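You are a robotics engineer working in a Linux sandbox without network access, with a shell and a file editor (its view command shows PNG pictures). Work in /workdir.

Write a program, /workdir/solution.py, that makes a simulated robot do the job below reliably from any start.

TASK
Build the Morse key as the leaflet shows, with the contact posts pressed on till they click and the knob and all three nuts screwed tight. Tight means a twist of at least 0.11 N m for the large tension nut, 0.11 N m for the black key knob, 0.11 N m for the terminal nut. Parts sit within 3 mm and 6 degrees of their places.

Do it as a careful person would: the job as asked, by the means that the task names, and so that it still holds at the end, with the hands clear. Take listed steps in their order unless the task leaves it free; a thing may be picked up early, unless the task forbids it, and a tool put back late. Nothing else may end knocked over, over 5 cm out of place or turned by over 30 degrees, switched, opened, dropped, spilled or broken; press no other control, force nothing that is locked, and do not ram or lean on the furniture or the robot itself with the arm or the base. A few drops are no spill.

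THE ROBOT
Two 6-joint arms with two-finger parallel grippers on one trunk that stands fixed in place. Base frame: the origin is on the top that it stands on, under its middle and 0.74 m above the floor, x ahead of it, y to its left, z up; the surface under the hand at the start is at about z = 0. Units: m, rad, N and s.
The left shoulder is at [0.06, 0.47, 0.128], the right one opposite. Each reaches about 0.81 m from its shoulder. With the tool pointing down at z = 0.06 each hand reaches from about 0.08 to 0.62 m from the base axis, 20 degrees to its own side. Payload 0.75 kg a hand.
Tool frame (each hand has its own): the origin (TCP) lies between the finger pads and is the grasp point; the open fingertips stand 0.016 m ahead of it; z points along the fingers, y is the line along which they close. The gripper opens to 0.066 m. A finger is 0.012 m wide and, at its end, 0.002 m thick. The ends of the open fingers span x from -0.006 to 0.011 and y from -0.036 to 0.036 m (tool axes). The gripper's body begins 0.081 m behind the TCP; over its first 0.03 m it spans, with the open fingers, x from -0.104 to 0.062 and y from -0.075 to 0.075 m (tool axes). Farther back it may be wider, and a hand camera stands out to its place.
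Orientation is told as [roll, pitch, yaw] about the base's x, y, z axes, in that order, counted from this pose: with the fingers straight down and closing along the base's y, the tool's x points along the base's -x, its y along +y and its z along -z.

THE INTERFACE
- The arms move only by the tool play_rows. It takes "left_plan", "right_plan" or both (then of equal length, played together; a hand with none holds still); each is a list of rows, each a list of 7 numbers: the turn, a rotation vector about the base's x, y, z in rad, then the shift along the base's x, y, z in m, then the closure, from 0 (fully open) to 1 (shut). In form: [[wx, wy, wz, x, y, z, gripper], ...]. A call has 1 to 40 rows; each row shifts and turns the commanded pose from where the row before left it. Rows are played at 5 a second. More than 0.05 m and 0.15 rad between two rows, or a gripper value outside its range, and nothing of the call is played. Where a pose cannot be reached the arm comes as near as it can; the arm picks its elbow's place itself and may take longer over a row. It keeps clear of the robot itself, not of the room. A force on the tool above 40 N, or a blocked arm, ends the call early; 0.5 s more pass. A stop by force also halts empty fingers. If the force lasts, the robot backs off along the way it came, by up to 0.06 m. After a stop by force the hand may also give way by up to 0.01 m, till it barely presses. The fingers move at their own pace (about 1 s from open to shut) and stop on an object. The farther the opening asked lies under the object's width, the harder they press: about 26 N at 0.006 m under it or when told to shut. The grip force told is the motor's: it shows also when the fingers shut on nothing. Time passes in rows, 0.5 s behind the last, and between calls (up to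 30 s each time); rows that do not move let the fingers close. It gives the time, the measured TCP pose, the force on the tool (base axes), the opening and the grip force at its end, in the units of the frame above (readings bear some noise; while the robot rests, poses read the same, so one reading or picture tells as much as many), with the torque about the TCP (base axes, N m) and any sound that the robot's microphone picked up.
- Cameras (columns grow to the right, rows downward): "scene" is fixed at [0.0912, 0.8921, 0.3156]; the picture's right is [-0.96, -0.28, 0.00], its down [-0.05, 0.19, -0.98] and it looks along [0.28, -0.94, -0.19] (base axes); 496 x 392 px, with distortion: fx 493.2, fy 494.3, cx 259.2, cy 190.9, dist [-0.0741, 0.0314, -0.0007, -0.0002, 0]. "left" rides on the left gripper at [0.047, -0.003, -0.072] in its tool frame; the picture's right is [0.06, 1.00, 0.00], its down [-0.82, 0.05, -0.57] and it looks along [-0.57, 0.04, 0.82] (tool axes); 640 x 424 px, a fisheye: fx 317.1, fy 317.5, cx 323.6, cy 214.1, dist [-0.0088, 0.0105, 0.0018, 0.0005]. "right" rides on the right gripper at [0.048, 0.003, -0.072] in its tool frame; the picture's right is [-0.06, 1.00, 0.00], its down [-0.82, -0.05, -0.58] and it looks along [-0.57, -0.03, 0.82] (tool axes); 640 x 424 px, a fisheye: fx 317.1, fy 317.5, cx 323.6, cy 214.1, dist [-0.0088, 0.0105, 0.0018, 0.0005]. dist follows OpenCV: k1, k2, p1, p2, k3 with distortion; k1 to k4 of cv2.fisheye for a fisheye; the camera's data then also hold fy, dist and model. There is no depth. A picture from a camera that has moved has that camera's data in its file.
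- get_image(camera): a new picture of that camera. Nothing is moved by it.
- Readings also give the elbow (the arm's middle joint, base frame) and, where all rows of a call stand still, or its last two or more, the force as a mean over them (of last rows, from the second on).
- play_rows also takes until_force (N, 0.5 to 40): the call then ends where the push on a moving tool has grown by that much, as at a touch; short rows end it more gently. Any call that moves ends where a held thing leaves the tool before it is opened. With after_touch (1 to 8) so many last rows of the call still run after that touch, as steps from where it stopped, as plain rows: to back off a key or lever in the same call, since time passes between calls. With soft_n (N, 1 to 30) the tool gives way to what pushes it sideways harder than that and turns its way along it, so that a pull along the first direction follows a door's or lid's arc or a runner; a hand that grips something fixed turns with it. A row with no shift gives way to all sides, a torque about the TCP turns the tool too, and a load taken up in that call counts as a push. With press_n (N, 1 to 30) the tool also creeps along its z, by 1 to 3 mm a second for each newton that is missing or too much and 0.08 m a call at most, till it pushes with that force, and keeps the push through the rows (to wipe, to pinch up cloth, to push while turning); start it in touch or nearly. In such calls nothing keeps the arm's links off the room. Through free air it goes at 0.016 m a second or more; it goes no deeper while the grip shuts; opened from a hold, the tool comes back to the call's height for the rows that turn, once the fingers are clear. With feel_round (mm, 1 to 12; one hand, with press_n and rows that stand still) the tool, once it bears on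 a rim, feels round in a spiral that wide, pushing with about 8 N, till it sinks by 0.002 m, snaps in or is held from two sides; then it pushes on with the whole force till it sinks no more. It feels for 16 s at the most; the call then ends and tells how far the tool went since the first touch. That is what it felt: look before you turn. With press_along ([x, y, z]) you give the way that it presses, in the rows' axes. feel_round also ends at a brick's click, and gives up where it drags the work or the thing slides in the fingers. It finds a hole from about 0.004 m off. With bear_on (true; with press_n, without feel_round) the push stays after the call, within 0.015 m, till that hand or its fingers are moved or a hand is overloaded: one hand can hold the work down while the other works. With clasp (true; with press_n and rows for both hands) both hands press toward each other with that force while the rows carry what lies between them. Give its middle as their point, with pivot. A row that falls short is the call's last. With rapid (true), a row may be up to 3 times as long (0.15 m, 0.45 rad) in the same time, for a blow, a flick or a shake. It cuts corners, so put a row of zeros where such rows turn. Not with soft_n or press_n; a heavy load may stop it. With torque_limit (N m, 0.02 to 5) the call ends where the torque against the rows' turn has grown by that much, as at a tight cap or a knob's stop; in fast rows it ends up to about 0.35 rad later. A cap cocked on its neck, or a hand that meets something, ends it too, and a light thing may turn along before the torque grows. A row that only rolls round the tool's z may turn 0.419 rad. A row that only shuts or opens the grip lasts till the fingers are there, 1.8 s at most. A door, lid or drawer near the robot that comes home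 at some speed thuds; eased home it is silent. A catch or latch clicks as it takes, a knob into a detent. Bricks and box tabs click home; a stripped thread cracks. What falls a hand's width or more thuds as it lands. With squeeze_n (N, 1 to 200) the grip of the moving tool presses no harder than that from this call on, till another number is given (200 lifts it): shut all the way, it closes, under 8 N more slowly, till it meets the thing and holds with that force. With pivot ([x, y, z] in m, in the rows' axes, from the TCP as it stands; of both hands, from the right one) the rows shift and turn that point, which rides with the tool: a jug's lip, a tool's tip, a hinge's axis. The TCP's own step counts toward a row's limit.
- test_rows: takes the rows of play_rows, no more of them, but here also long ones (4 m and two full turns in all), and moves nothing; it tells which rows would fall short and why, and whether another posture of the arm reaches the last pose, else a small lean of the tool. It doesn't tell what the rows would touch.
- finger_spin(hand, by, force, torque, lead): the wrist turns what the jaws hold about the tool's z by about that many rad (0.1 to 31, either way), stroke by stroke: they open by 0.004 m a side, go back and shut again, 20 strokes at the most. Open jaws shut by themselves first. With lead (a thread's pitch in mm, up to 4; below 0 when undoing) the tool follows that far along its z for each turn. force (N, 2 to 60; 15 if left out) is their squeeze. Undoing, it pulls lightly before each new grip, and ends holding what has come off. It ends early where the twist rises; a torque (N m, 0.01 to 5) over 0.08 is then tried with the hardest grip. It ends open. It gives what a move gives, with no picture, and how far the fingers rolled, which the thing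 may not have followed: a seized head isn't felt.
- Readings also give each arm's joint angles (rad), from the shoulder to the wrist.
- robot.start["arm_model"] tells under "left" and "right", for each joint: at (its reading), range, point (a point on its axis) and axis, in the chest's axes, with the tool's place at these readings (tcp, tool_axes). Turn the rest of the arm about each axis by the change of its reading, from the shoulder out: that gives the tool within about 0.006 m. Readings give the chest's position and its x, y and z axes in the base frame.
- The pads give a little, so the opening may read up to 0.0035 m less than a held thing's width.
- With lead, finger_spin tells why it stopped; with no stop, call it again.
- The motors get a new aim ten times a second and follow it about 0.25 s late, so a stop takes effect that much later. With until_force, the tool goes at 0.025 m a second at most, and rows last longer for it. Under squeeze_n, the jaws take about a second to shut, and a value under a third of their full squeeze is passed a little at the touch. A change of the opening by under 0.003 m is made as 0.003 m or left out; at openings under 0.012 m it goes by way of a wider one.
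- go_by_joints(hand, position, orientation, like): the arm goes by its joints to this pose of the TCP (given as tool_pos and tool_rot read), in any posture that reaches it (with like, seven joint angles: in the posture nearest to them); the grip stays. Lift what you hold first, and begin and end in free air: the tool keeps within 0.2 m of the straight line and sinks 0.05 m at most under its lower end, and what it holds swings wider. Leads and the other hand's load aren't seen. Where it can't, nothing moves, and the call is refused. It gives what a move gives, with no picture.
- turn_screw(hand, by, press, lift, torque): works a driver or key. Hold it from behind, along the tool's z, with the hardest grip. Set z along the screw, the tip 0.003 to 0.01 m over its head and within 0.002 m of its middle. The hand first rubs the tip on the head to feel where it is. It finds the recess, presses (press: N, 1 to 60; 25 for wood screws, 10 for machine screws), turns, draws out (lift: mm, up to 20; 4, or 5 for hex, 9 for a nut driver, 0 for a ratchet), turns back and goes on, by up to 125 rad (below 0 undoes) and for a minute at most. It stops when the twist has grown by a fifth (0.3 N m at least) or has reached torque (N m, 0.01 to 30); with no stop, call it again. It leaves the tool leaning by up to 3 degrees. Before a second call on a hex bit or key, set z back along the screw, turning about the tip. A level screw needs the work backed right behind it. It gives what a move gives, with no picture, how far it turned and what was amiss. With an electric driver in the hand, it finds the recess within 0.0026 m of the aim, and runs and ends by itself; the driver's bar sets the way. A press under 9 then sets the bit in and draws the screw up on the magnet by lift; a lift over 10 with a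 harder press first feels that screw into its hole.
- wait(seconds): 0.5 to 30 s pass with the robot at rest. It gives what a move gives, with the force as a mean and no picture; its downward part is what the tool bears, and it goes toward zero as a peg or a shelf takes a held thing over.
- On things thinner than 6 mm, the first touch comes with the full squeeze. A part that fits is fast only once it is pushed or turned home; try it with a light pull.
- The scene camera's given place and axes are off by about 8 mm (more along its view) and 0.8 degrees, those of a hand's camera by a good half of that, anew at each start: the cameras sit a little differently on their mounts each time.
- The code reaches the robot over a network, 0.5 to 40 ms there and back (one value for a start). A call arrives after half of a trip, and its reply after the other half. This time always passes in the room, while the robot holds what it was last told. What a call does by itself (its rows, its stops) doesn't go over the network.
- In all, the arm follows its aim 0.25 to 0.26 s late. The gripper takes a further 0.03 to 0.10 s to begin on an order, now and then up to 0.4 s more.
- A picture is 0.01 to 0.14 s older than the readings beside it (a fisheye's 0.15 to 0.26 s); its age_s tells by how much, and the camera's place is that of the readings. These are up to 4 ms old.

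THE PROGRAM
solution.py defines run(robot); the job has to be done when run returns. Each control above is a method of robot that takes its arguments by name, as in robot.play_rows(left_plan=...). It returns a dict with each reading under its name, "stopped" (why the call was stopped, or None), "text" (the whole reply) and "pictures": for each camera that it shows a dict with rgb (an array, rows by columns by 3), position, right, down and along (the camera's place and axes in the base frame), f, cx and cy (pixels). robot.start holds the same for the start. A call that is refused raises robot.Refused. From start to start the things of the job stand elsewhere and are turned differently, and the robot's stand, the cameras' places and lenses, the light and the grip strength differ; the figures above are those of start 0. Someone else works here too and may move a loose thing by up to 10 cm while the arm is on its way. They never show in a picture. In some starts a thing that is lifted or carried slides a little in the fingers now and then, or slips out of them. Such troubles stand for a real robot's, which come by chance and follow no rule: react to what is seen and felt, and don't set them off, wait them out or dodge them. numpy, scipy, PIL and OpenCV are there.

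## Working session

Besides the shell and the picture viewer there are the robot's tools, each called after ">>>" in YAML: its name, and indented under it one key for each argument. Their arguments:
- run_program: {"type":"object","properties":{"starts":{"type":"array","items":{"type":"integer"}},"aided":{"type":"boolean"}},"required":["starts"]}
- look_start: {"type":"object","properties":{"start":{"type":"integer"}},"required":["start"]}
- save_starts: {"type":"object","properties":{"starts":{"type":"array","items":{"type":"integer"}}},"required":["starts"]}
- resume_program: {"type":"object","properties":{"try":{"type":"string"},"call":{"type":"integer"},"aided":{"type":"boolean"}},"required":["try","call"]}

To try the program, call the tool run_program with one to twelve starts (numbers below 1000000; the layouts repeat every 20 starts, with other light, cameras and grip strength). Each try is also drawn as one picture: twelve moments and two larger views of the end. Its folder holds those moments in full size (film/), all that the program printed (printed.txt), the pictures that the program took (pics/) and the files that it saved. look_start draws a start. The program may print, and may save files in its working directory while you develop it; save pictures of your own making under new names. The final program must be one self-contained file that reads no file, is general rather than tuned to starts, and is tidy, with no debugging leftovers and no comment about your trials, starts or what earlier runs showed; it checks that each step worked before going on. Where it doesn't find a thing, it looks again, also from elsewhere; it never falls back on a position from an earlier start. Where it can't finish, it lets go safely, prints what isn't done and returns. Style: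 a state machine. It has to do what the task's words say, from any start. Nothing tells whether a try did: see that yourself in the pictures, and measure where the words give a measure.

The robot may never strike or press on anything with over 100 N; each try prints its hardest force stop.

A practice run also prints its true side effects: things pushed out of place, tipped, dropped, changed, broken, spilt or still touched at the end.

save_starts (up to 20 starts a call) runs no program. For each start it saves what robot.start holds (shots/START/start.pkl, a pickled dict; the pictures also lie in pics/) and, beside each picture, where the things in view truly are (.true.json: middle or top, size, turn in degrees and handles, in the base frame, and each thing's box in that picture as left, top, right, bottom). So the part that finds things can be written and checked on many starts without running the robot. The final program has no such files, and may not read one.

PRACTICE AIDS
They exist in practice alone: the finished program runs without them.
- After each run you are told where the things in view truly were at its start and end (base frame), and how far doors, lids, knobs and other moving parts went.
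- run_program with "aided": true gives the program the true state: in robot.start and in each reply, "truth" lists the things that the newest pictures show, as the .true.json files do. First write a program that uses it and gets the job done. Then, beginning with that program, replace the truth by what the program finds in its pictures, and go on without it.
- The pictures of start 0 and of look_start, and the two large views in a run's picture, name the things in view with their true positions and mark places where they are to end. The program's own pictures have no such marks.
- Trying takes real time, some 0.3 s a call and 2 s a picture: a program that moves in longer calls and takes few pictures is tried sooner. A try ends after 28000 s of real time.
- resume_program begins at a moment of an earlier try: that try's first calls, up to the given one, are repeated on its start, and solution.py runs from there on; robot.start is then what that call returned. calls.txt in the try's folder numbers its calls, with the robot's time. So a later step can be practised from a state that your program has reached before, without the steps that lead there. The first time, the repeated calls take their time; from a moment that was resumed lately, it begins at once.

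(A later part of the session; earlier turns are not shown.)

```bash
cd /workdir && cat src/k_bench.py && cat src/f_hand.py
```

```text
# --------------------------------------------------------------------------
# What is known about the things on the table
# --------------------------------------------------------------------------

LEAST_SCORE, SURE_SCORE = 0.3, 0.5
LEVER_PLAY = np.array([0.5 * DEG, 0.4 * DEG, 2 * DEG, 0.7 * MM, 0.7 * MM, 0.3 * MM])


class Spot:
    """Something loose on the table, with its best pose and score as each kind of part of its paint."""

    def __init__(self, paint):
        self.paint, self.centre, self.direction = paint, None, 0.0
        self.fits, self.kind, self.inspected = {}, None, False

    @property
    def pose(self):
        return self.fits[self.kind][1]

    def judge(self, views, kinds, terrain, least):
        """Tells whether it may be one of these kinds."""
        fits = {kind: recognise(views, kind, self.centre, self.direction, terrain, self.fits.get(kind, ())[1:])
                for kind in kinds if kind.paint == self.paint}
        fits = {kind: fit for kind, fit in fits.items() if fit[0] > least}
        if fits:
            self.fits, self.kind = fits, max(fits, key=lambda kind: fits[kind][0])
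        return bool(fits)

    def move_to(self, points):
        way = np.linalg.eigh(np.cov(points[:, :2].T))[1][:, 1]
        self.centre, self.direction = points.mean(0), math.atan2(way[1], way[0])

    def settle_as(self, kind):
        """Take the pose found for this kind as the spot's own."""
        T = self.fits[kind][1]
        way = T[:3, 2] if kind.round else T[:3, 0]
        self.kind, self.centre = kind, apply(T, kind.middle)
        if abs(way[2]) < 0.9:
            self.direction = math.atan2(way[1], way[0])

    @classmethod
    def of_part(cls, kind, T):
        spot = cls(kind.paint)
        spot.fits = {kind: (1.0, T)}
        spot.settle_as(kind)
        return spot


class Bench:
    def __init__(self, calibration, hands):
        self.calibration, self.hands = calibration, hands
        self.leaflet, self.lever_play = flat_pose((BOARD_HALF[0] + 0.02, 0, 0)), np.eye(4)
        self.spots, self.fitted, self.clutter = [], [], []
        self.room, self.stray = None, None

    def surroundings(self):
        shoulders = [self.calibration.robot() @ pose(hand.arm.shoulder * (1, 1, 0)) for hand in self.hands]
        return [(LEAFLET, self.leaflet), (LABEL, np.eye(4))] + [(SHOULDER, T) for T in shoulders]

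    def furnish(self):
        still = [(shape, np.eye(4)) for shape in [BOARD, FIXTURES] + self.clutter]
        self.room = Terrain(still + self.surroundings() + [(TRUNK, self.calibration.robot())])

    def seat(self, step):
        return self.calibration.base() @ (self.lever_play if step.with_lever else np.eye(4)) @ step.place

    def mounted(self):
        """The shapes of the fitted parts, with their poses."""
        return [(step.kind.shape, self.seat(step)) for step in self.fitted]

    def ground(self):
        return Terrain([(BASE, self.calibration.base())], self.room)

    def terrain(self, without=None):
        key = [(shape, self.calibration.base()) for shape in (BASE, FITTINGS)] + self.mounted()
        return Terrain(key + [(spot.kind.shape, spot.pose) for spot in self.spots if spot is not without], self.room)

    def study(self, view, screens=()):
        """Measure a picture's camera pose and sort its paints."""
        view.hand.mask_fingers(view)
        register(view, self.mounted() + list(screens))
        self.paint(view)
        return view

    def paint(self, view):
        white = board_tone(view)
        view.hand.white = view.hand.white if white is None else white
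        base = self.calibration.base()
        known = self.surroundings() + [(FITTINGS, base), (MARKINGS, base)] + self.mounted()
        sort_paints(view, view.hand.white, known, base)

    def fit_lever(self, view, screens, T, yaw=0.0):
        """The edges' support and the pose of the fitted lever, expected at T and first tried turned by yaw."""
        kind = LEVER_WITH_PLATE if any(step.kind is PLATE for step in self.fitted) else LEVER
        screens = screens + [(step.kind.shape, self.seat(step)) for step in self.fitted if not step.with_lever]
        found, _, support = fit_part([view], kind, T, LEVER_PLAY, (8, 5, 3), screens, np.r_[Z * yaw, 0, 0, 0])
        return support, found

    def follow_lever(self, view, screens):
        """The fitted lever has some play, so its pose is measured anew."""
        base, place = self.calibration.base(), LEVER_STEP.place
        trials = [self.fit_lever(view, screens, base @ place, yaw * DEG) for yaw in (0, -3, 3)]
        support, found = max(trials, key=lambda trial: trial[0])
        if support > 0.35:
            self.lever_play = inverse(base) @ found @ inverse(place)

    def stud_sunk(self, view, screens):
        """How far the lever's stud is pressed down; without its nut, the lever rocks on the front post."""
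        heel, pitches = pose(X * LEVER_HEEL * MM), np.arange(0, 17, 2) * DEG
        rocked = self.seat(LEVER_STEP) @ heel @ pose(R=about(1, -pitches)) @ inverse(heel)
        supports = [self.fit_lever(view, screens, T)[0] for T in rocked]
        return (LEVER_HEEL - LEVER_STUD) * MM * pitches[np.argmax(supports)]

    def on_base(self, points):
        return (np.abs(apply(inverse(self.calibration.base()), points)[..., :2]) < BASE_HALF).all(-1)

    def blobs(self, views, ground):
        """The base's top is searched only while a part has gone astray."""
        return find_blobs(views, ground, lambda points: ~self.on_base(points) | (self.stray is not None))

    def review(self, spot, views, kinds, least):
        """Judge a spot again from close views; tells whether a part is still there."""
        ground = self.ground()
        near = [points for paint, points in self.blobs(views, ground) if paint == spot.paint and len(points) < 1600
                and np.linalg.norm((points - spot.centre)[:, :2], axis=1).min() < 0.012]
        if near:
            points = min(near, key=lambda points: norm((points.mean(0) - spot.centre)[:2]))
            if norm((points.mean(0) - spot.centre)[:2]) > 0.006 or spot.kind is LEVER:
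                spot.move_to(points)
        spot.inspected = bool(near) and spot.judge(views, kinds, ground, least)
        if spot.inspected:
            spot.settle_as(spot.kind)
            self.spots = [other for other in self.spots if other is spot or norm(other.centre - spot.centre) > 0.008]
        return spot.inspected

    def take_stock(self, views, kinds):
        """Find all loose parts of these kinds; large things of a part's paint are kept as clutter."""
        self.spots, self.clutter = [], []
        self.furnish()
        ground = self.ground()
        for paint, points in sorted(self.blobs(views, ground), key=lambda blob: -len(blob[1])):
            spot = Spot(paint)
            spot.move_to(points)
            likely = [self.stray] if self.on_base(spot.centre) else kinds
            if len(points) > 800:
                outline = cv2.convexHull(np.float32(points[:, :2] / MM))[:, 0]
                if paint != GREY:
                    self.clutter.append(Shape([Solid(np.insert(outline, 2, 0, 1), np.insert(outline, 2, 70, 1), 50)]))
            elif all(likely) and not self.on_lever(spot) and spot.judge(views, likely, ground, LEAST_SCORE):
                self.spots.append(spot)
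        self.furnish()

    def add_fitted(self, step, T):
        if step.kind is LEVER:
            self.lever_play = inverse(self.calibration.base()) @ T @ inverse(step.place)
        self.fitted.append(step)
        self.spots, self.stray = [spot for spot in self.spots if not self.on_base(spot.centre)], None

    def on_lever(self, spot):
        """Whether a spot is only the loose lever's axle or stud."""
        steel = grid(LEVER_AXLE, (-12, 12), 5).tolist() + [np.array([LEVER_STUD, 0, 15]) * MM]
        return any(np.linalg.norm((apply(s.pose, steel) - spot.centre)[:, :2], axis=1).min() < 0.009
                   for s in self.spots if s.kind is LEVER)

    def assign(self, kinds):
        """Share the spots out among the parts still wanted; returns the spots of each part or None."""
        scores = np.array([[spot.fits.get(kind, (LEAST_SCORE,))[0] for spot in self.spots] for kind in kinds])
        found = [None] * len(kinds)
        for k, i in zip(*linear_sum_assignment(scores, maximize=True)):
            if scores[k, i] > LEAST_SCORE:
                found[k] = self.spots[i]
                found[k].settle_as(kinds[k])
        return found
# --------------------------------------------------------------------------
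# Where the hands truly are: a filter over the arms' errors, fed by pictures of the kit
# --------------------------------------------------------------------------

ROBOT_PLACE, BASE_PLACE = slice(0, 3), slice(3, 6)
OFFSETS, SHIFT, BENDS, TIP, LOCAL = slice(0, 6), slice(6, 9), slice(9, 11), slice(11, 14), slice(14, 20)
LOCAL_SPREAD = np.r_[[0.18 * DEG] * 3, [0.6 * MM] * 3]
ARM_SPREAD = np.r_[np.array([1.0, 1.2, 1.5, 2.0, 2.5, 2.5]) * DEG, [1.5 * MM] * 3, 0.001, 0.004, [MM] * 3, LOCAL_SPREAD]
BASE_SPREAD = np.array([2.5 * MM, 2.5 * MM, 1.5 * DEG])
LOCAL_RANGE = 0.6


class Calibration:
    """The places of robot and base on the board, and each arm's joint offsets, bending, fingertip and local error."""

    def __init__(self):
        self.own = {"left": 6 + np.arange(20), "right": 26 + np.arange(20)}
        self.seen_at = {"left": np.zeros(6), "right": np.zeros(6)}
        self.begin((0, 0, 0))

    def begin(self, board):
        """Start afresh from the board's rough place in the robot's frame."""
        self.numbers = np.r_[inverse(flat_pose(board))[:2, 3], -board[2], np.zeros(3 + 2 * len(ARM_SPREAD))]
        self.cover = np.diag(np.square(np.r_[25 * MM, 25 * MM, 3 * DEG, BASE_SPREAD, ARM_SPREAD, ARM_SPREAD]))

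    def robot(self):
        return flat_pose(self.numbers[ROBOT_PLACE])

    def base(self):
        return flat_pose(self.numbers[BASE_PLACE])

    def doubt_base(self):
        """Base and board stand loose, so any touch may have shifted them."""
        self.cover[:6, :6] += np.diag(np.r_[BASE_SPREAD / 6, BASE_SPREAD] ** 2)

    def nearness(self, hand, q):
        return math.exp(-norm(q - self.seen_at[hand.side]) / LOCAL_RANGE)

    def true_angles(self, hand, q):
        own = self.numbers[self.own[hand.side]]
        true = q + own[OFFSETS]
        true[..., 1:3] += own[BENDS] * hand.arm.loads(q)
        return true

    def tool(self, hand, q):
        own = self.numbers[self.own[hand.side]]
        T = self.robot() @ shifted(hand.arm.forward(self.true_angles(hand, q))[0], own[SHIFT]) @ pose(own[TIP])
        return moved(T, own[LOCAL] * self.nearness(hand, q))

    def rough_angles(self, hand, T):
        """The joint readings for one pose or many, leaving the local error aside."""
        own = self.numbers[self.own[hand.side]]
        true = hand.arm.backward(shifted(inverse(self.robot()) @ T @ pose(-own[TIP]), -own[SHIFT]))
        return 2 * true - self.true_angles(hand, true)

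    def angles(self, hand, T):
        """The joint readings at which the tool truly has this pose."""
        local = self.numbers[self.own[hand.side]][LOCAL] * self.nearness(hand, self.rough_angles(hand, T))
        return self.rough_angles(hand, moved(T, -local))

    def expect(self, hand, q):
        """Carry the local error over to this posture; return how tool and base depend on all numbers."""
        own = self.own[hand.side]
        keep = np.ones(len(self.numbers))
        keep[own[LOCAL]] = share = self.nearness(hand, q)
        self.numbers *= keep
        self.cover *= np.outer(keep, keep)
        self.cover[own[LOCAL], own[LOCAL]] += (1.02 - share ** 2) * LOCAL_SPREAD ** 2
        self.seen_at[hand.side] = q
        R = self.robot()[:3, :3]
        T, J = hand.arm.forward(self.true_angles(hand, q))
        J = np.vstack([R @ J[:3], R @ J[3:]])
        H = np.zeros((9, len(self.numbers)))
        H[3:5, :2], H[:6, 2], H[6:, BASE_PLACE] = np.eye(2), np.r_[Z, np.cross(Z, R @ T[:3, 3])], np.eye(3)
        shifts = np.eye(6)[:, 3:] @ R
        H[:6, own] = np.c_[J, shifts, J[:, 1:3] * hand.arm.loads(q), shifts @ T[:3, :3], np.eye(6)]
        return H

    def learn(self, H, step, cover):
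        """Take in that tool and base lay by step from where they were expected, known to within cover."""
        expected = H @ self.cover @ H.T
        gain = self.cover @ H.T @ np.linalg.inv(expected)
        self.numbers += gain @ step
        self.cover -= gain @ (expected - cover) @ gain.T
        self.cover = (self.cover + self.cover.T) / 2


# --------------------------------------------------------------------------
# A hand: moving it in spite of its joints' friction, and its camera
# --------------------------------------------------------------------------

OPEN = 0.066
ROW_TURN, ROW_ROLL, ROW_SHIFT, MOST_ROWS = 0.145, 0.41, 0.045, 40
JITTER = np.array([1, 2, 2, 1.8, 3, 3]) * 1e-3
PADS = np.array([1.5, 0, 13]) * MM
HELD_SPREAD = np.r_[np.array([1.5, 4, 1.5]) * DEG, np.array([0.6, 0.7, 0.6, 2, 1.5]) * MM]
TOUCH = 12.0
JOINT_CHOICES = [np.flatnonzero([n >> j & 1 for j in range(6)]) for n in range(64)]


def backed_off(tool, by):
    """The tool drawn back as nearly upward as it can go while the fingers slide past what lies between them."""
    closing = tool[..., :3, 1]
    return shifted(tool, by * unit(Z - closing * closing[..., 2:]))


class Hand:
    def __init__(self, robot, side, calibration):
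        self.robot, self.side, self.calibration = robot, side, calibration
        self.arm = Arm(robot.start, side)
        self.slack = np.zeros(6)
        self.closure, self.white, self.clicked, self.resting = 0.0, None, False, True
        self.read(robot.start)
        self.mount = inverse(self.told) @ View(robot.start["pictures"][side]).told

    def listen(self, reply):
        self.clicked |= bool(re.search("heard:.*(click|snap)", reply.get("text", "")))
        return reply

    def read(self, reply):
        get = lambda name: reply[f"{self.side}_{name}"]
        self.stopped, self.gap, self.lift = reply.get("stopped"), get("finger_gap"), get("ft_force")[2]
        self.told = pose(get("tool_pos"), Rotation.from_euler("xyz", get("tool_rot")).as_matrix() @ TOOL_DOWN)
        self.twist = -np.array(get("torque")) @ self.told[:3, 2]
        coarse = self.arm.angles(get("joint angles"))
        T, J = self.arm.forward(coarse)
        weighted = J.T * np.array([1, 1, 1, 60, 60, 60])
        self.q = coarse + np.linalg.solve(weighted @ J + 0.3 * np.eye(6), weighted @ step_between(T, self.told))

    @property
    def tool(self):
        return self.calibration.tool(self, self.q)

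    def angles(self, T):
        return self.calibration.angles(self, T)

    def play(self, aims):
        """Play the rows between successive aims of the joints."""
        poses = [self.arm.forward(aim)[0] for aim in aims]
        rows = []
        for a, b in zip(poses, poses[1:]):
            step = step_between(a, b)
            rolling = norm(np.cross(step[:3], a[:3, 2])) < 1e-6 and norm(step[3:]) < 1e-6
            most_turn = ROW_ROLL if rolling else ROW_TURN
            count = math.ceil(max(norm(step[:3]) / most_turn, norm(step[3:]) / ROW_SHIFT, 1e-9))
            rows += [[float(x) for x in step / count] + [self.closure]] * count
        for first in range(0, len(rows), MOST_ROWS):
            self.read(self.listen(self.robot.play_rows(**{f"{self.side}_plan": rows[first:first + MOST_ROWS]})))
            if self.stopped:
                break
        self.resting = not self.stopped and norm(np.array(rows)[-2:, :6]) < 1e-6

    def drive(self, path, rest=1, take_up=1.0, touching=False):
        """Follow a path of joint readings; a moving joint's aim leads by its friction, an idle one's is centred.

        Where the tool is touching, what it falls short by is kept in mind as a push. Tells whether it ran to the end.
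        """
        began = last = self.q
        aims = [last + self.arm.sag(last) + self.slack]
        for q in path:
            slack = take_up * np.clip((q - last) / 3e-4, -1, 1) * self.arm.play(q)
            aims.append(q + self.arm.sag(q) + slack)
            last = q
        self.play(aims + [aims[-1]] * rest)
        self.slack = slack + last - self.q
        if self.stopped:
            self.slack = -self.arm.sag(self.q)
        elif not touching and self.lift < TOUCH:
            play, way = self.arm.play(self.q), np.sign(self.q - began)
            if len(path) > 1:
                way = np.where(way == np.sign(last - path[-2]), way, 0)
            trust = np.clip(np.abs(self.q - began) / JITTER / 4 - 0.2, 0, 0.8) * np.abs(way)
            self.slack = (1 - trust) * np.clip(self.slack, -play, play) + trust * way * play
        return not self.stopped

    def strain(self, tools):
        """How awkward each of these tool poses is for the arm; infinite where it cannot take it."""
        q = self.calibration.rough_angles(self, tools)
        bent = self.calibration.true_angles(self, q)[..., 2] > LOWEST_ANGLES[2]
        possible = bent & ((q > LOWEST_ANGLES) & (q < HIGHEST_ANGLES)).all(-1)
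        excess = np.stack([(0.95 - q[..., 2]) / 0.13, (0.7 - q[..., 4]) / 0.35, (q[..., 4] - 1.8) / 0.25,
                           np.abs(q[..., 3]) / 1.6, np.abs(q[..., 5]) / 5])
        return np.where(possible, np.square(excess.clip(0)).sum(0), np.inf)

    def correction(self, goal, point, tolerance):
        """The small joint step toward a pose that least suffers from friction, and the error it is to mend."""
        T = self.tool
        arm = T[:3, :3] @ point
        error = np.r_[step_between(T, goal)[:3], apply(goal, point) - apply(T, point)] / tolerance
        R = self.calibration.robot()[:3, :3]
        J = self.arm.forward(self.calibration.true_angles(self, self.q))[1]
        J = np.vstack([R @ J[:3], R @ J[3:] - skew(arm) @ R @ J[:3]]) / tolerance[:, None]
        play, best = self.arm.play(self.q), (np.inf, None)
        for joints in JOINT_CHOICES:
            step, effects = np.zeros(6), J[:, joints].T
            step[joints] = np.linalg.solve(effects @ effects.T + 50 * np.eye(len(joints)), effects @ error)
            doubt = (0.8 * JITTER + 0.08 * np.abs(np.sign(step) * play - self.slack)) * (step != 0)
            cost = np.square(J @ step - error).sum() + np.square(J * doubt).sum()
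            if cost < best[0] and (len(joints) or np.abs(error).max() < 1):
                best = (cost, step)
        return best[1], error

    def settle(self, goal, point, across=0.5 * MM, height=1.0 * MM, tilt=0.8 * DEG, tries=7):
        """Bring a point that rides with the tool onto its place in the goal pose; returns how far off it stays."""
        tolerance = np.array([tilt, tilt, tilt, across, across, height])
        for _ in range(tries):
            step, error = self.correction(goal, point, tolerance)
            if np.abs(error).max() < 1:
                break
            self.drive([self.q + (0.7 if np.abs(error).max() < 3 else 1) * step], take_up=0.9)
            if self.stopped or self.lift > TOUCH + 2:
                self.relax()
                break
        return norm(apply(goal, point) - apply(self.tool, point))

    def line(self, goal, pace=0.02):
        """Joint readings along the straight way to a pose."""
        start = self.tool
        step = step_between(start, goal)
        count = math.ceil(max(norm(step[3:]) / pace, norm(step[:3]) / (3 * pace), 1e-9))
        return [self.angles(moved(start, step * (k + 1) / count)) for k in range(count)]

    def above(self, goal):
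        return self.tool[2, 3] - goal[2, 3]

    def offset(self, changes):
        """Lead the joints' aims through these changes, whatever push they hold already."""
        aims = self.q + self.arm.sag(self.q) + self.slack + np.vstack([np.zeros(6), changes])
        self.play(aims)
        self.slack = (self.q if self.stopped else aims[-1]) - self.q - self.arm.sag(self.q)

    def push(self, force):
        """Lean the joints' aims so that the tool bears straight down with so much more force."""
        self.offset([-force * self.arm.forward(self.q)[1][5] / STIFFNESS])

    def stir(self, radius):
        """Lead the aim once round a level circle by the wrist alone, which leaves the push as it is."""
        level = self.arm.forward(self.q)[1][3:5, 3:5]
        turns = np.linalg.solve(level, circle(radius, 0 * Z, count=10)[:, :2].T).T
        self.offset(np.pad(np.vstack([turns, turns[0], (0, 0)]), ((0, 0), (3, 1))))

    def roll(self, by):
        self.offset(np.outer(np.linspace(0, by, math.ceil(abs(by) / ROW_ROLL + 1e-9) + 1)[1:], np.eye(6)[5]))

    def swung(self, q, rise):
        """The joint readings that raise the tool by a turn of the shoulder alone."""
        return q + np.eye(6)[1] * rise / self.arm.forward(q)[1][5, 1]

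    def raised(self, T, rise):
        """The pose from which a dip by so much ends at T."""
        return self.calibration.tool(self, self.swung(self.angles(T), rise))

    def dip(self, goal, force=0):
        """Sink the last millimetres by the shoulder alone, so that the tool does not skid where it is held up."""
        way = self.above(goal)
        self.drive(np.linspace(self.q, self.swung(self.q, -way), 2 + int(abs(way) / 0.002))[1:], touching=True)
        self.insist(goal, force)

    def lower(self, goal, force=0, pace=0.004, sway=0.0):
        """Go straight down to a pose, rolling to and fro by sway."""
        path = np.array(self.line(goal, pace))
        to_go = np.arange(len(path))[::-1]
        path[:, 5] += sway * np.sin(to_go * math.pi / 3) * np.minimum(1, to_go / 6)
        self.drive(path, touching=True)
        self.insist(goal, force)

    def insist(self, goal, force):
        """While the tool stays above a pose, push harder by up to this force."""
        for _ in range(round(force / 2)):
            if not self.stopped and self.above(goal) > MM:
                self.push(2)

    def relax(self):
        self.drive([self.q])

    def back_off(self, by):
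        self.drive(self.line(backed_off(self.tool, by), 0.012))

    def aim_gap(self, gap):
        self.closure = float(np.clip(1 - gap / OPEN, 0, 1))

    def pause(self):
        self.offset(np.zeros(6))

    def grip(self, gap):
        self.aim_gap(gap)
        self.pause()

    def holds(self, width, give=0.0045):
        return self.closure == 1 and -give < self.gap - width < 0.0025

    def finger_poses(self, gap):
        """The fingers' shapes with their poses in the camera's frame."""
        return [(FINGERS[side], inverse(self.mount) @ pose(Y * side * gap / 2)) for side in (-1, 1)]

    def picture(self):
        """Pictures lag behind the readings, so the hand has to be at rest for one."""
        if not self.resting:
            self.pause()
        view = View(self.listen(self.robot.get_image(camera=self.side))["pictures"][self.side])
        view.camera = self.tool @ self.mount
        view.hand, view.q, view.gap = self, self.q, self.gap
        return view

    def mask_fingers(self, view):
        for shape, local in self.finger_poses(view.gap):
            for solid in shape.solids:
                outline = cv2.convexHull(np.round(view.pixels(apply(local, solid.edges[:, 0]))).astype(np.int32))
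                cv2.fillConvexPoly(view.free, outline, 0)
        view.free = cv2.erode(view.free, np.ones((5, 5), np.uint8))

    def fit_mount(self, views, spans=(45, 20, 8, 3)):
        """Find the camera's true place on the hand from the fingers' outlines."""
        cases = [(view, FINGERS[side], pose(Y * side * view.gap / 2)) for view in views for side in (-1, 1)]
        points = FINGERS[1].edges[:, 0]
        blade = (np.arange(len(points)) < len(FINGERS[1].solids[0].edges)) & (points[:, 2] > -0.045)
        chosen = blade & ((points[:, 0] < 0) | (points[:, 2] > -0.026))
        place = lambda x: [inverse(moved(self.mount, x)) @ finger for _, _, finger in cases]
        probe = lambda poses, span: [Probes(view, shape, local, span, darker_inside, chosen=chosen)
                                     for (view, shape, _), local in zip(cases, poses)]
        step, _, support = adjust(probe, place, np.zeros(6), np.r_[[0.5 * DEG] * 3, [5 * MM] * 3], spans)
        self.mount = moved(self.mount, step)
        return np.concatenate(support).mean()

    def fit_held(self, view, kind, held):
        """The edges' support and the pose of the held part in the tool's frame; it may have slid down or swung."""
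        pads, camera, fingers = pose(PADS), inverse(self.mount), self.finger_poses(view.gap)
        down, sight = -self.tool[2, :3] * (1, 0, 1), unit(apply(held, kind.middle) - self.mount[:3, 3])
        moved_by = lambda x: shifted(moved(pads, x[:6]), x[6] * down) @ inverse(pads) @ held
        place = lambda x: [camera @ shifted(moved_by(x), x[7] * sight)]
        probe = lambda poses, span: [Probes(view, kind.shape, poses[0], span, any_contrast, fingers)]
        best = (-1.0, held)
        for swing, slide in [(0, 0), (0, 4), (15, 0), (-15, 0), (15, 4), (-15, 4), (32, 2), (-32, 2)]:
            start = np.r_[Y * swing * DEG, 0, 0, 0, slide * MM, 0]
            step, _, support = adjust(probe, place, start, HELD_SPREAD, (14, 8, 4))
            score = support[0].sum() / (len(support[0]) + 3) - 0.04 * bool(swing or slide) - 0.003 * abs(swing)
            best = max(best, (score, moved_by(step)), key=lambda option: option[0])
            if best[0] > 0.58:
                break
        return best
```

```bash
cd /workdir && cat tmp/stub_plate.py && cat dev/harness.py && grep -n -E "aside|SUNK|dip|lower|sight|stir" runs/035_start49/trace.txt | tail -40
```

```text
import sys; sys.path.insert(0,'/workdir/dev')
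from harness import *
import harness
def run(robot):
    n=number(); rng=np.random.default_rng(n); plain=lib.TRIES_ASIDE.copy(); box={}
    a=rng.uniform(0,6.28)+np.arange(4)*1.57
    forced=np.array([heading(x)*r*MM for x,r in zip(a,rng.permutation([1.5,2.2,3,4]))]+[0*X]*3)
    g=Job.insert
    def insert(job):
        box['R']=job.robot
        lib.TRIES_ASIDE=forced if job.kind is PLATE else plain
        if job.kind is PLATE: job.robot.say('   aside',f(forced[job.misses%7]*1e3))
        return g(job)
    Job.insert=insert
    def sunk(r,b,B,v,screens):
        R=box['R']; heel=pose(X*LEVER_HEEL*MM); P=np.arange(0,17,2)*DEG
        S=[B.fit_lever(v,screens,T)[0] for T in B.seat(LEVER_STEP)@heel@pose(R=about(1,-P))@inverse(heel)]
        R.say('   SUNK %.1f depth %.1f'%(r*1e3,72.3-screens[0][1][2,3]*1e3),f(S,2),R.true(LEVER,0*Z),R.true(PLATE,0*Z),'yaw %.0f'%(math.degrees(math.atan2(-v.hand.tool[1,0],-v.hand.tool[0,0]))))
    hook(Bench,'stud_sunk',sunk)
    main(robot,order=[0,2,3,8,9],stop=5,minutes=50)
"""Runs the real state machine with a trace, a call log and checkpoints."""
import sys,os,re,time,pickle,traceback,shutil,glob
os.environ.setdefault('OPENBLAS_NUM_THREADS','1')
import lib
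from lib import *
cv2.setNumThreads(1)
U=np.r_[[1/DEG]*3,[1000]*3]
def f(x,n=1): return '['+' '.join('%.*f'%(n,v) for v in np.ravel(x))+']'
def short(k): return {'large tension nut':'tnut','red collar':'red','green collar':'green'}.get(k.name,k.name.split()[-1])
def lie(k,T): return '%s t%.0f d%.0f'%(f(apply(T,Z*k.height/2)*1e3),angle_between(T[:3,2],Z)/DEG,math.degrees(math.atan2(*(T[1::-1,2] if k.round else T[1::-1,0]))))
def describe(m):
    if m.hand is None: return 'NONE'
    G=m.part@m.hold; D=m.goal@m.hold; ln=lambda T:math.degrees(math.atan2(-T[2,0],-T[2,2]))
    return '%s%s %.1f(%d,%d>%d%s)'%(m.hand.side[0].upper(),['fit','stand','lay'][m.purpose],m.cost,math.degrees(math.asin(G[2,1])),ln(G),ln(D),('n' if m.gap==NARROW else '')+('E' if abs(m.hold[2,1])>.7 else ''))+('' if m.purpose==FIT else '@%d,%d'%tuple(m.goal[:2,3]*1e3))
KINDS=[POST,SPRING,CRADLE,RED,GREEN,NUT,LEVER,PLATE,BUSH,KNOB,TENSION_NUT]
CONST={k:v for k,v in vars(lib).items() if isinstance(v,(Kind,Shape))}; CONST.update({'step%d'%k:s for k,s in enumerate(STEPS)})
class Saver(pickle.Pickler):
    def persistent_id(s,o):
        if isinstance(o,Terrain): return 'terrain'
        if isinstance(o,Tap): return 'robot'
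        if isinstance(o,(Kind,Shape,Step)): return next((k for k,v in CONST.items() if v is o),None)
class OldMove:
    def __new__(c,*a): return Move(*(a if len(a)==8 else a[:4]+(None,)+a[4:]))
class Loader(pickle.Unpickler):
    def find_class(s,m,n): return OldMove if n=='Move' else super().find_class(m,n)
def restore(fn,robot=None):
    class L(Loader):
        def persistent_load(s,k): return robot if k=='robot' else CONST.get(k)
    job,extra=L(open(fn,'rb')).load(); job.bench.furnish(); reorder(extra['order']); return job,extra
ALL=list(STEPS)
def reorder(order): STEPS[:]=[ALL[k] for k in (order or [])+[k for k in range(13) if k not in (order or [])]]
class Tap:
    def __init__(s,robot):
        s._r=robot; s.start=robot.start; s.Refused=robot.Refused; s.count=0; s.file=open('log.pkl','wb'); s.out=open('trace.txt','w'); s.clock=0; s.kit=None; s.truth=[]; s.job=None
        s._add('start',{},robot.start,0)
    def say(s,*a): print(*a,file=s.out,flush=True)
    def _add(s,name,kw,r,dt):
        q=dict(r,pictures={c:{a:b for a,b in p.items() if a!='rgb'} for c,p in r['pictures'].items()})
        pickle.dump(dict(name=name,kw=kw,r=q,dt=dt,n=s.count),s.file); s.file.flush(); s.clock=r.get('clock',s.clock); s.last=r
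        for t in r.get('truth',[]):
            if 'board' in t['name'] and s.kit is None: s.kit=np.array([*t['centre'][:2],0])
        if r['pictures']: s.truth=r.get('truth',[])
        odd=[l for l in r['text'].split('\n') if l and not re.match(r'(clock|left_|right_|chest|left joints|right joints|taken|stops so far|head pan)',l)]
        if odd and name!='start': s.say('   !!%d'%s.count,' | '.join(odd)[:300])
    def true(s,k,p):
        c=[t for t in s.truth if t['name']==k.name]
        if not c or s.kit is None: return 'true ?'
        t=min(c,key=lambda t:norm(np.array(t['centre'])-s.kit-p)); return 'true %s t%d y%d'%(f((np.array(t['centre'])-s.kit)*1e3,0),t['tilt'],t['yaw'])
    def __getattr__(s,name):
        g=getattr(s._r,name)
        def call(**kw):
            t=time.time(); s.count+=1; r=g(**kw); s._add(name,kw,r,time.time()-t); return r
        return call
def hook(owner,name,after,before=None):
    g=getattr(owner,name)
    def h(*a,**k):
        b=before(*a,**k) if before else None; r=g(*a,**k); after(r,b,*a,**k); return r
    setattr(owner,name,h)
def instrument(R):
    say=R.say
    def reg(r,b,v,*a):
        if R.job.state not in(State.SURVEY,) or not r: say('   #%d reg'%R.count,r,f(step_between(b[0],v.camera)*U),'base',f(v.hand.calibration.numbers[3:6]*(1e3,1e3,1/DEG)))
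    hook(lib,'register',reg,lambda v,*a:(v.hand.calibration.tool(v.hand,v.q)@v.hand.mount,))
    hook(lib,'confirm',lambda r,b,v,k,T:say('   confirm %.2f'%r[0],lie(k,r[1]),'by',f((r[1]-T)[:3,3]*1e3),R.true(k,T[:3,3])))
    hook(Hand,'fit_held',lambda r,b,h,v,k,T:say('   held %.2f'%r[0],f(step_between(T@pose(k.middle),r[1]@pose(k.middle))*U),'gap %.1f'%(h.gap*1e3),lie(k,h.tool@r[1]),R.true(k,h.tool[:3,3])))
    hook(Hand,'settle',lambda r,b,h,G,p,**k:say('   settle',R.count-b,f(step_between(G@pose(p),h.tool@pose(p))*U)),lambda *a,**k:R.count)
    hook(Hand,'lower',lambda r,b,h,G,*a,**k:say('   lower',R.count-b,f(step_between(G,h.tool)*U),'F',R.last.get(h.side+'_ft_force'),'click' if h.clicked else ''),lambda *a,**k:R.count)
    hook(Hand,'grip',lambda r,b,h,g:g==0 and say('   grip %.1f'%(h.gap*1e3),R.last[h.side+'_grasp_force']))
    def rolled(r,b,h,by):
        if h.closure==1: say('   roll %.2f tw %.2f gap %.1f'%(by,h.twist,h.gap*1e3),f((h.tool[:3,3]-b)*1e3),'at %.2f lag %.0f'%((R.job.turned+by)/6.283,h.slack[5]*1e3))
    hook(Hand,'roll',rolled,lambda h,by:h.tool[:3,3])
    for nm in ('push','stir'): hook(Hand,nm,lambda r,b,h,s,nm=nm:say('    '+nm,s,f((h.tool[:3,3]-b)*1e3),'F',R.last.get(h.side+'_ft_force')),lambda h,*s:h.tool[:3,3])
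    hook(Hand,'dip',lambda r,b,h,G,*a,**k:say('   dip',R.count-b,f(step_between(G,h.tool)*U),'F',R.last.get(h.side+'_ft_force')),lambda *a,**k:R.count)
    hook(Planner,'plan',lambda r,*a:say('   plan',describe(r))); hook(Planner,'plan_on',lambda r,*a:say('   plan_on',describe(r)))
    hook(lib,'travel',lambda r,b,h,G,*a:r or say('   travel short',h.side,f(step_between(G,h.tool)*U)))
    def fits(s): return ' '.join('%s %.2f'%(short(k),v[0]) for k,v in sorted(s.fits.items(),key=lambda kv:-kv[1][0]))
    hook(Bench,'review',lambda r,b,B,s,*a:say('   review',r,fits(s),*([lie(s.kind,s.pose),R.true(s.kind,s.centre)] if r else [])))
    hook(Bench,'take_stock',lambda r,b,B,*a:say('   stock',len(B.clutter),'; '.join('%s %.2f %s'%(short(s.kind),s.fits[s.kind][0],f(s.centre[:2]*1e3,0)) for s in B.spots)))
    def fitted(r,b,V,k,T,spread,*a):
        if spread is ON_THREAD: say('   fit %s %.2f'%(short(k),r[2]),f(step_between(T,r[0])*U),R.true(k,T[:3,3]))
    hook(Job,'sight',lambda r,b,j,a:say('   sight %.2f'%r[0],f(step_between(j.on_pin(),r[1])*U),lie(j.kind,r[1]),R.true(j.kind,r[1][:3,3])))
    hook(Bench,'follow_lever',lambda r,b,B,*a:say('   lever',f(step_between(LEVER_STEP.place,B.lever_play@LEVER_STEP.place)*U),R.true(LEVER,0*Z)))
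    hook(lib,'fit_part',fitted)
    def oops(j,e):
        say('   !!EXC',traceback.format_exc()[-900:]); print('EXC',repr(e))
        if isinstance(e,(NameError,)): open('/workdir/tmp/halt','w')
    hook(Job,'mishap',lambda *a:None,oops)
def main(robot,order=None,stop=99,minutes=110,resume=None,until=None):
    R=Tap(robot); t0=time.time(); os.makedirs('ck',exist_ok=True); shutil.copytree('/workdir/src','src',dirs_exist_ok=True)
    if resume:
        job,extra=restore(resume,R); R.kit,R.count,order=extra['kit'],extra['count'],extra['order']
    reorder(order)
    if not resume: job=Job(R)
    R.job=job; instrument(R); why='end'
    try:
        while job.state is not State.END:
            if job.done>=stop or time.time()-t0>60*minutes or os.path.exists('/workdir/tmp/halt') or (until and until(job)): why='halt'; break
            if not job.overviews: Saver(open('ck/%04d_%s.pkl'%(R.count,job.state.name),'wb')).dump((job,dict(kit=R.kit,count=R.count,order=order)))
            if job.state is not State.CHOOSE: R.say('%s %s call %d sim %.0f real %.0f cpu %.0f'%(job.state.name,short(job.kind) if job.done<13 else '',R.count,R.clock,time.time()-t0,time.process_time()))
            n=job.setbacks; job.advance()
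            if job.setbacks>n: R.say('   SETBACK',job.trouble)
    except Exception as e:
        why=traceback.format_exc()[-900:]
        if isinstance(e,(NameError,)): open('/workdir/tmp/halt','w')
    import resource
    line='%s done %d %s sim %.0f real %.0f cpu %.0f mem %d'%(why,job.done,job.state.name,R.clock,time.time()-t0,time.process_time(),resource.getrusage(0).ru_maxrss/1024); R.say(line); print(line)
def number(): return int(os.getcwd().split('start')[-1])
def checkpoint(robot,run):
    """the checkpoint of this run at the moment that is resumed"""
    rows=[l.split() for l in open('/workdir/runs/%s/calls.txt'%run)]; ns=[int(r[0]) for r in rows if abs(float(r[1])-robot.start['clock'])<0.06]
    fs=[x for x in sorted(glob.glob('/workdir/runs/%s/ck/*.pkl'%run),key=os.path.getmtime) if int(os.path.basename(x)[:4]) in ns]
    return fs[-1]
60:   dip 2 [-0.4 0.1 -0.2 0.7 0.1 0.8] F [-1.7, -3.7, 3.2]
61:   lower 1 [0.2 -0.3 0.2 0.7 -0.0 0.2] F [6.0, 10.5, 10.3] 
68:   sight 0.71 [-1.1 0.1 -0.0 -0.2 -0.4 -0.7] [-41.5 -1.0 37.7] t1 d83 true [-42 0 38] t0 y-95
89:   dip 2 [0.3 -0.4 0.0 -0.2 -0.2 -1.8] F [-7.1, -9.0, 0.4]
91:   lower 2 [0.1 0.1 0.4 -0.5 0.5 0.6] F [6.4, 8.5, 13.6] 
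94:   sight 0.70 [0.2 -1.7 0.1 -0.4 0.3 -2.1] [-13.9 -1.1 36.3] t2 d-173 true [-15 0 38] t0 y-48
96:   sight 0.67 [2.4 2.1 0.0 -1.0 0.2 -0.3] [-15.1 -0.9 38.0] t3 d-48 true [-15 0 38] t0 y-48
114:   dip 2 [0.3 -0.1 -0.1 0.5 0.2 1.2] F [-7.3, 14.1, 1.2]
131:   dip 2 [-0.8 0.2 -0.2 -0.2 -0.1 -0.2] F [-5.8, -8.5, -0.3]
133:   lower 2 [-0.0 0.0 -0.2 -0.2 -0.4 0.1] F [9.9, 11.8, 6.5] 
136:   sight 0.67 [-0.2 -0.7 -0.2 -0.4 -0.3 -0.6] [14.5 -1.2 44.3] t1 d-0 true [14 0 45] t0 y-90
156:   dip 1 [0.1 -0.3 -0.2 0.1 0.2 -0.6] F [-4.5, -5.1, 0.1]
157:   lower 1 [0.3 -0.2 -0.2 -0.0 0.4 0.8] F [6.5, 8.3, 12.1] 
160:   sight 0.68 [-0.9 0.7 -0.8 -0.1 0.2 -0.3] [-7.3 -0.1 60.0] t1 d-1 true [-8 0 60] t0 y-91
177:   aside [-1.4 1.7 0.0]
184:   dip 2 [-0.9 0.3 0.1 0.2 -0.5 1.1] F [-0.1, -1.5, 5.3]
186:   SUNK 0.9 depth 2.8 [0.65 0.69 0.66 0.63 0.58 0.52 0.49 0.51 0.51] true [-8 1 62] t3 y-90 true [-68 2 73] t6 y-138 yaw -1
187:   lower 1 [0.6 -0.4 -0.1 -0.6 1.2 5.2] F [8.4, 13.5, 2.6] 
191:   sight 0.27 [-0.1 1.2 0.2 -0.2 -1.1 8.8] [-69.5 -0.8 68.9] t1 d-5 true [-55 17 46] t59 y-143
194:   sight 0.15 [-0.3 -0.3 -0.2 -0.2 -0.1 -0.4] [-69.9 -0.3 60.5] t0 d29 true [-55 17 46] t59 y-143
202:   sight 0.23 [1.0 -0.8 0.0 0.0 -0.3 0.6] [-70.2 0.4 60.3] t1 d-138 true [-55 17 46] t59 y-143
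205:   sight 0.14 [0.4 0.5 0.1 -0.1 0.1 0.4] [-69.7 0.0 61.2] t1 d-20 true [-55 17 46] t59 y-143
215:   sight 0.12 [0.3 0.9 0.2 0.5 -0.0 0.3] [-69.6 0.1 60.9] t1 d-14 true [-55 17 46] t59 y-143
218:   sight 0.17 [-0.2 -0.5 0.2 0.3 0.1 -0.2] [-69.0 1.0 60.2] t0 d150 true [-55 17 46] t59 y-143
228:   sight 0.14 [-0.5 -0.0 0.1 -0.2 0.4 -0.2] [-69.7 1.1 59.9] t1 d99 true [-55 17 46] t59 y-143
231:   sight 0.29 [0.8 0.7 0.0 -0.1 0.5 8.7] [-70.5 1.1 68.5] t1 d-50 true [-55 17 46] t59 y-143
239:   sight 0.19 [0.0 -1.1 -0.3 0.3 0.3 -0.9] [-69.0 0.9 59.5] t1 d-176 true [-55 17 46] t59 y-143
242:   sight 0.26 [0.5 0.1 0.1 0.7 0.4 -1.4] [-69.2 1.2 58.8] t0 d-61 true [-55 17 46] t59 y-143
252:   sight 0.34 [-1.5 0.5 0.0 0.3 0.2 -0.6] [-69.3 0.9 59.6] t1 d74 true [-55 17 46] t59 y-143
255:   sight 0.17 [1.5 -0.6 0.0 0.1 0.3 -1.0] [-69.6 0.9 59.4] t2 d-107 true [-55 17 46] t59 y-143
265:   sight 0.21 [0.2 -0.9 -0.1 0.4 0.0 -1.2] [-68.9 0.6 59.2] t1 d-158 true [-55 17 46] t59 y-143
268:   sight 0.25 [1.8 0.4 -0.4 0.5 0.2 -0.7] [-69.1 1.1 59.4] t2 d-78 true [-55 17 46] t59 y-143
276:   sight 0.12 [-0.2 -0.5 -0.1 -0.3 0.0 -0.4] [-70.2 1.6 60.0] t1 d101 true [-55 17 46] t59 y-143
279:   sight 0.25 [0.3 1.2 -0.2 0.1 -0.1 0.1] [-70.1 0.6 60.2] t1 d-21 true [-55 17 46] t59 y-143
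289:   sight 0.19 [-0.3 0.6 -0.1 -0.1 -0.5 0.0] [-70.5 -0.0 59.9] t1 d39 true [-55 17 46] t59 y-143
292:   sight 0.14 [-0.3 -0.1 -0.1 -0.4 -0.0 -0.4] [-70.2 -0.2 60.4] t0 d22 true [-55 17 46] t59 y-143
302:   sight 0.14 [-0.7 0.5 0.3 1.0 0.1 0.1] [-69.0 0.0 60.7] t1 d40 true [-55 17 46] t59 y-143
305:   sight 0.18 [-0.8 -0.7 -0.3 0.1 0.1 -0.4] [-69.4 1.1 60.0] t1 d125 true [-55 17 46] t59 y-143
313:   sight 0.12 [0.5 0.0 -0.3 -0.5 0.5 -0.4] [-69.9 1.2 59.8] t0 d-84 true [-55 17 46] t59 y-143
316:   sight 0.21 [-1.0 2.0 -0.2 -0.3 -0.1 -0.4] [-70.6 0.5 59.3] t2 d29 true [-55 17 46] t59 y-143
```

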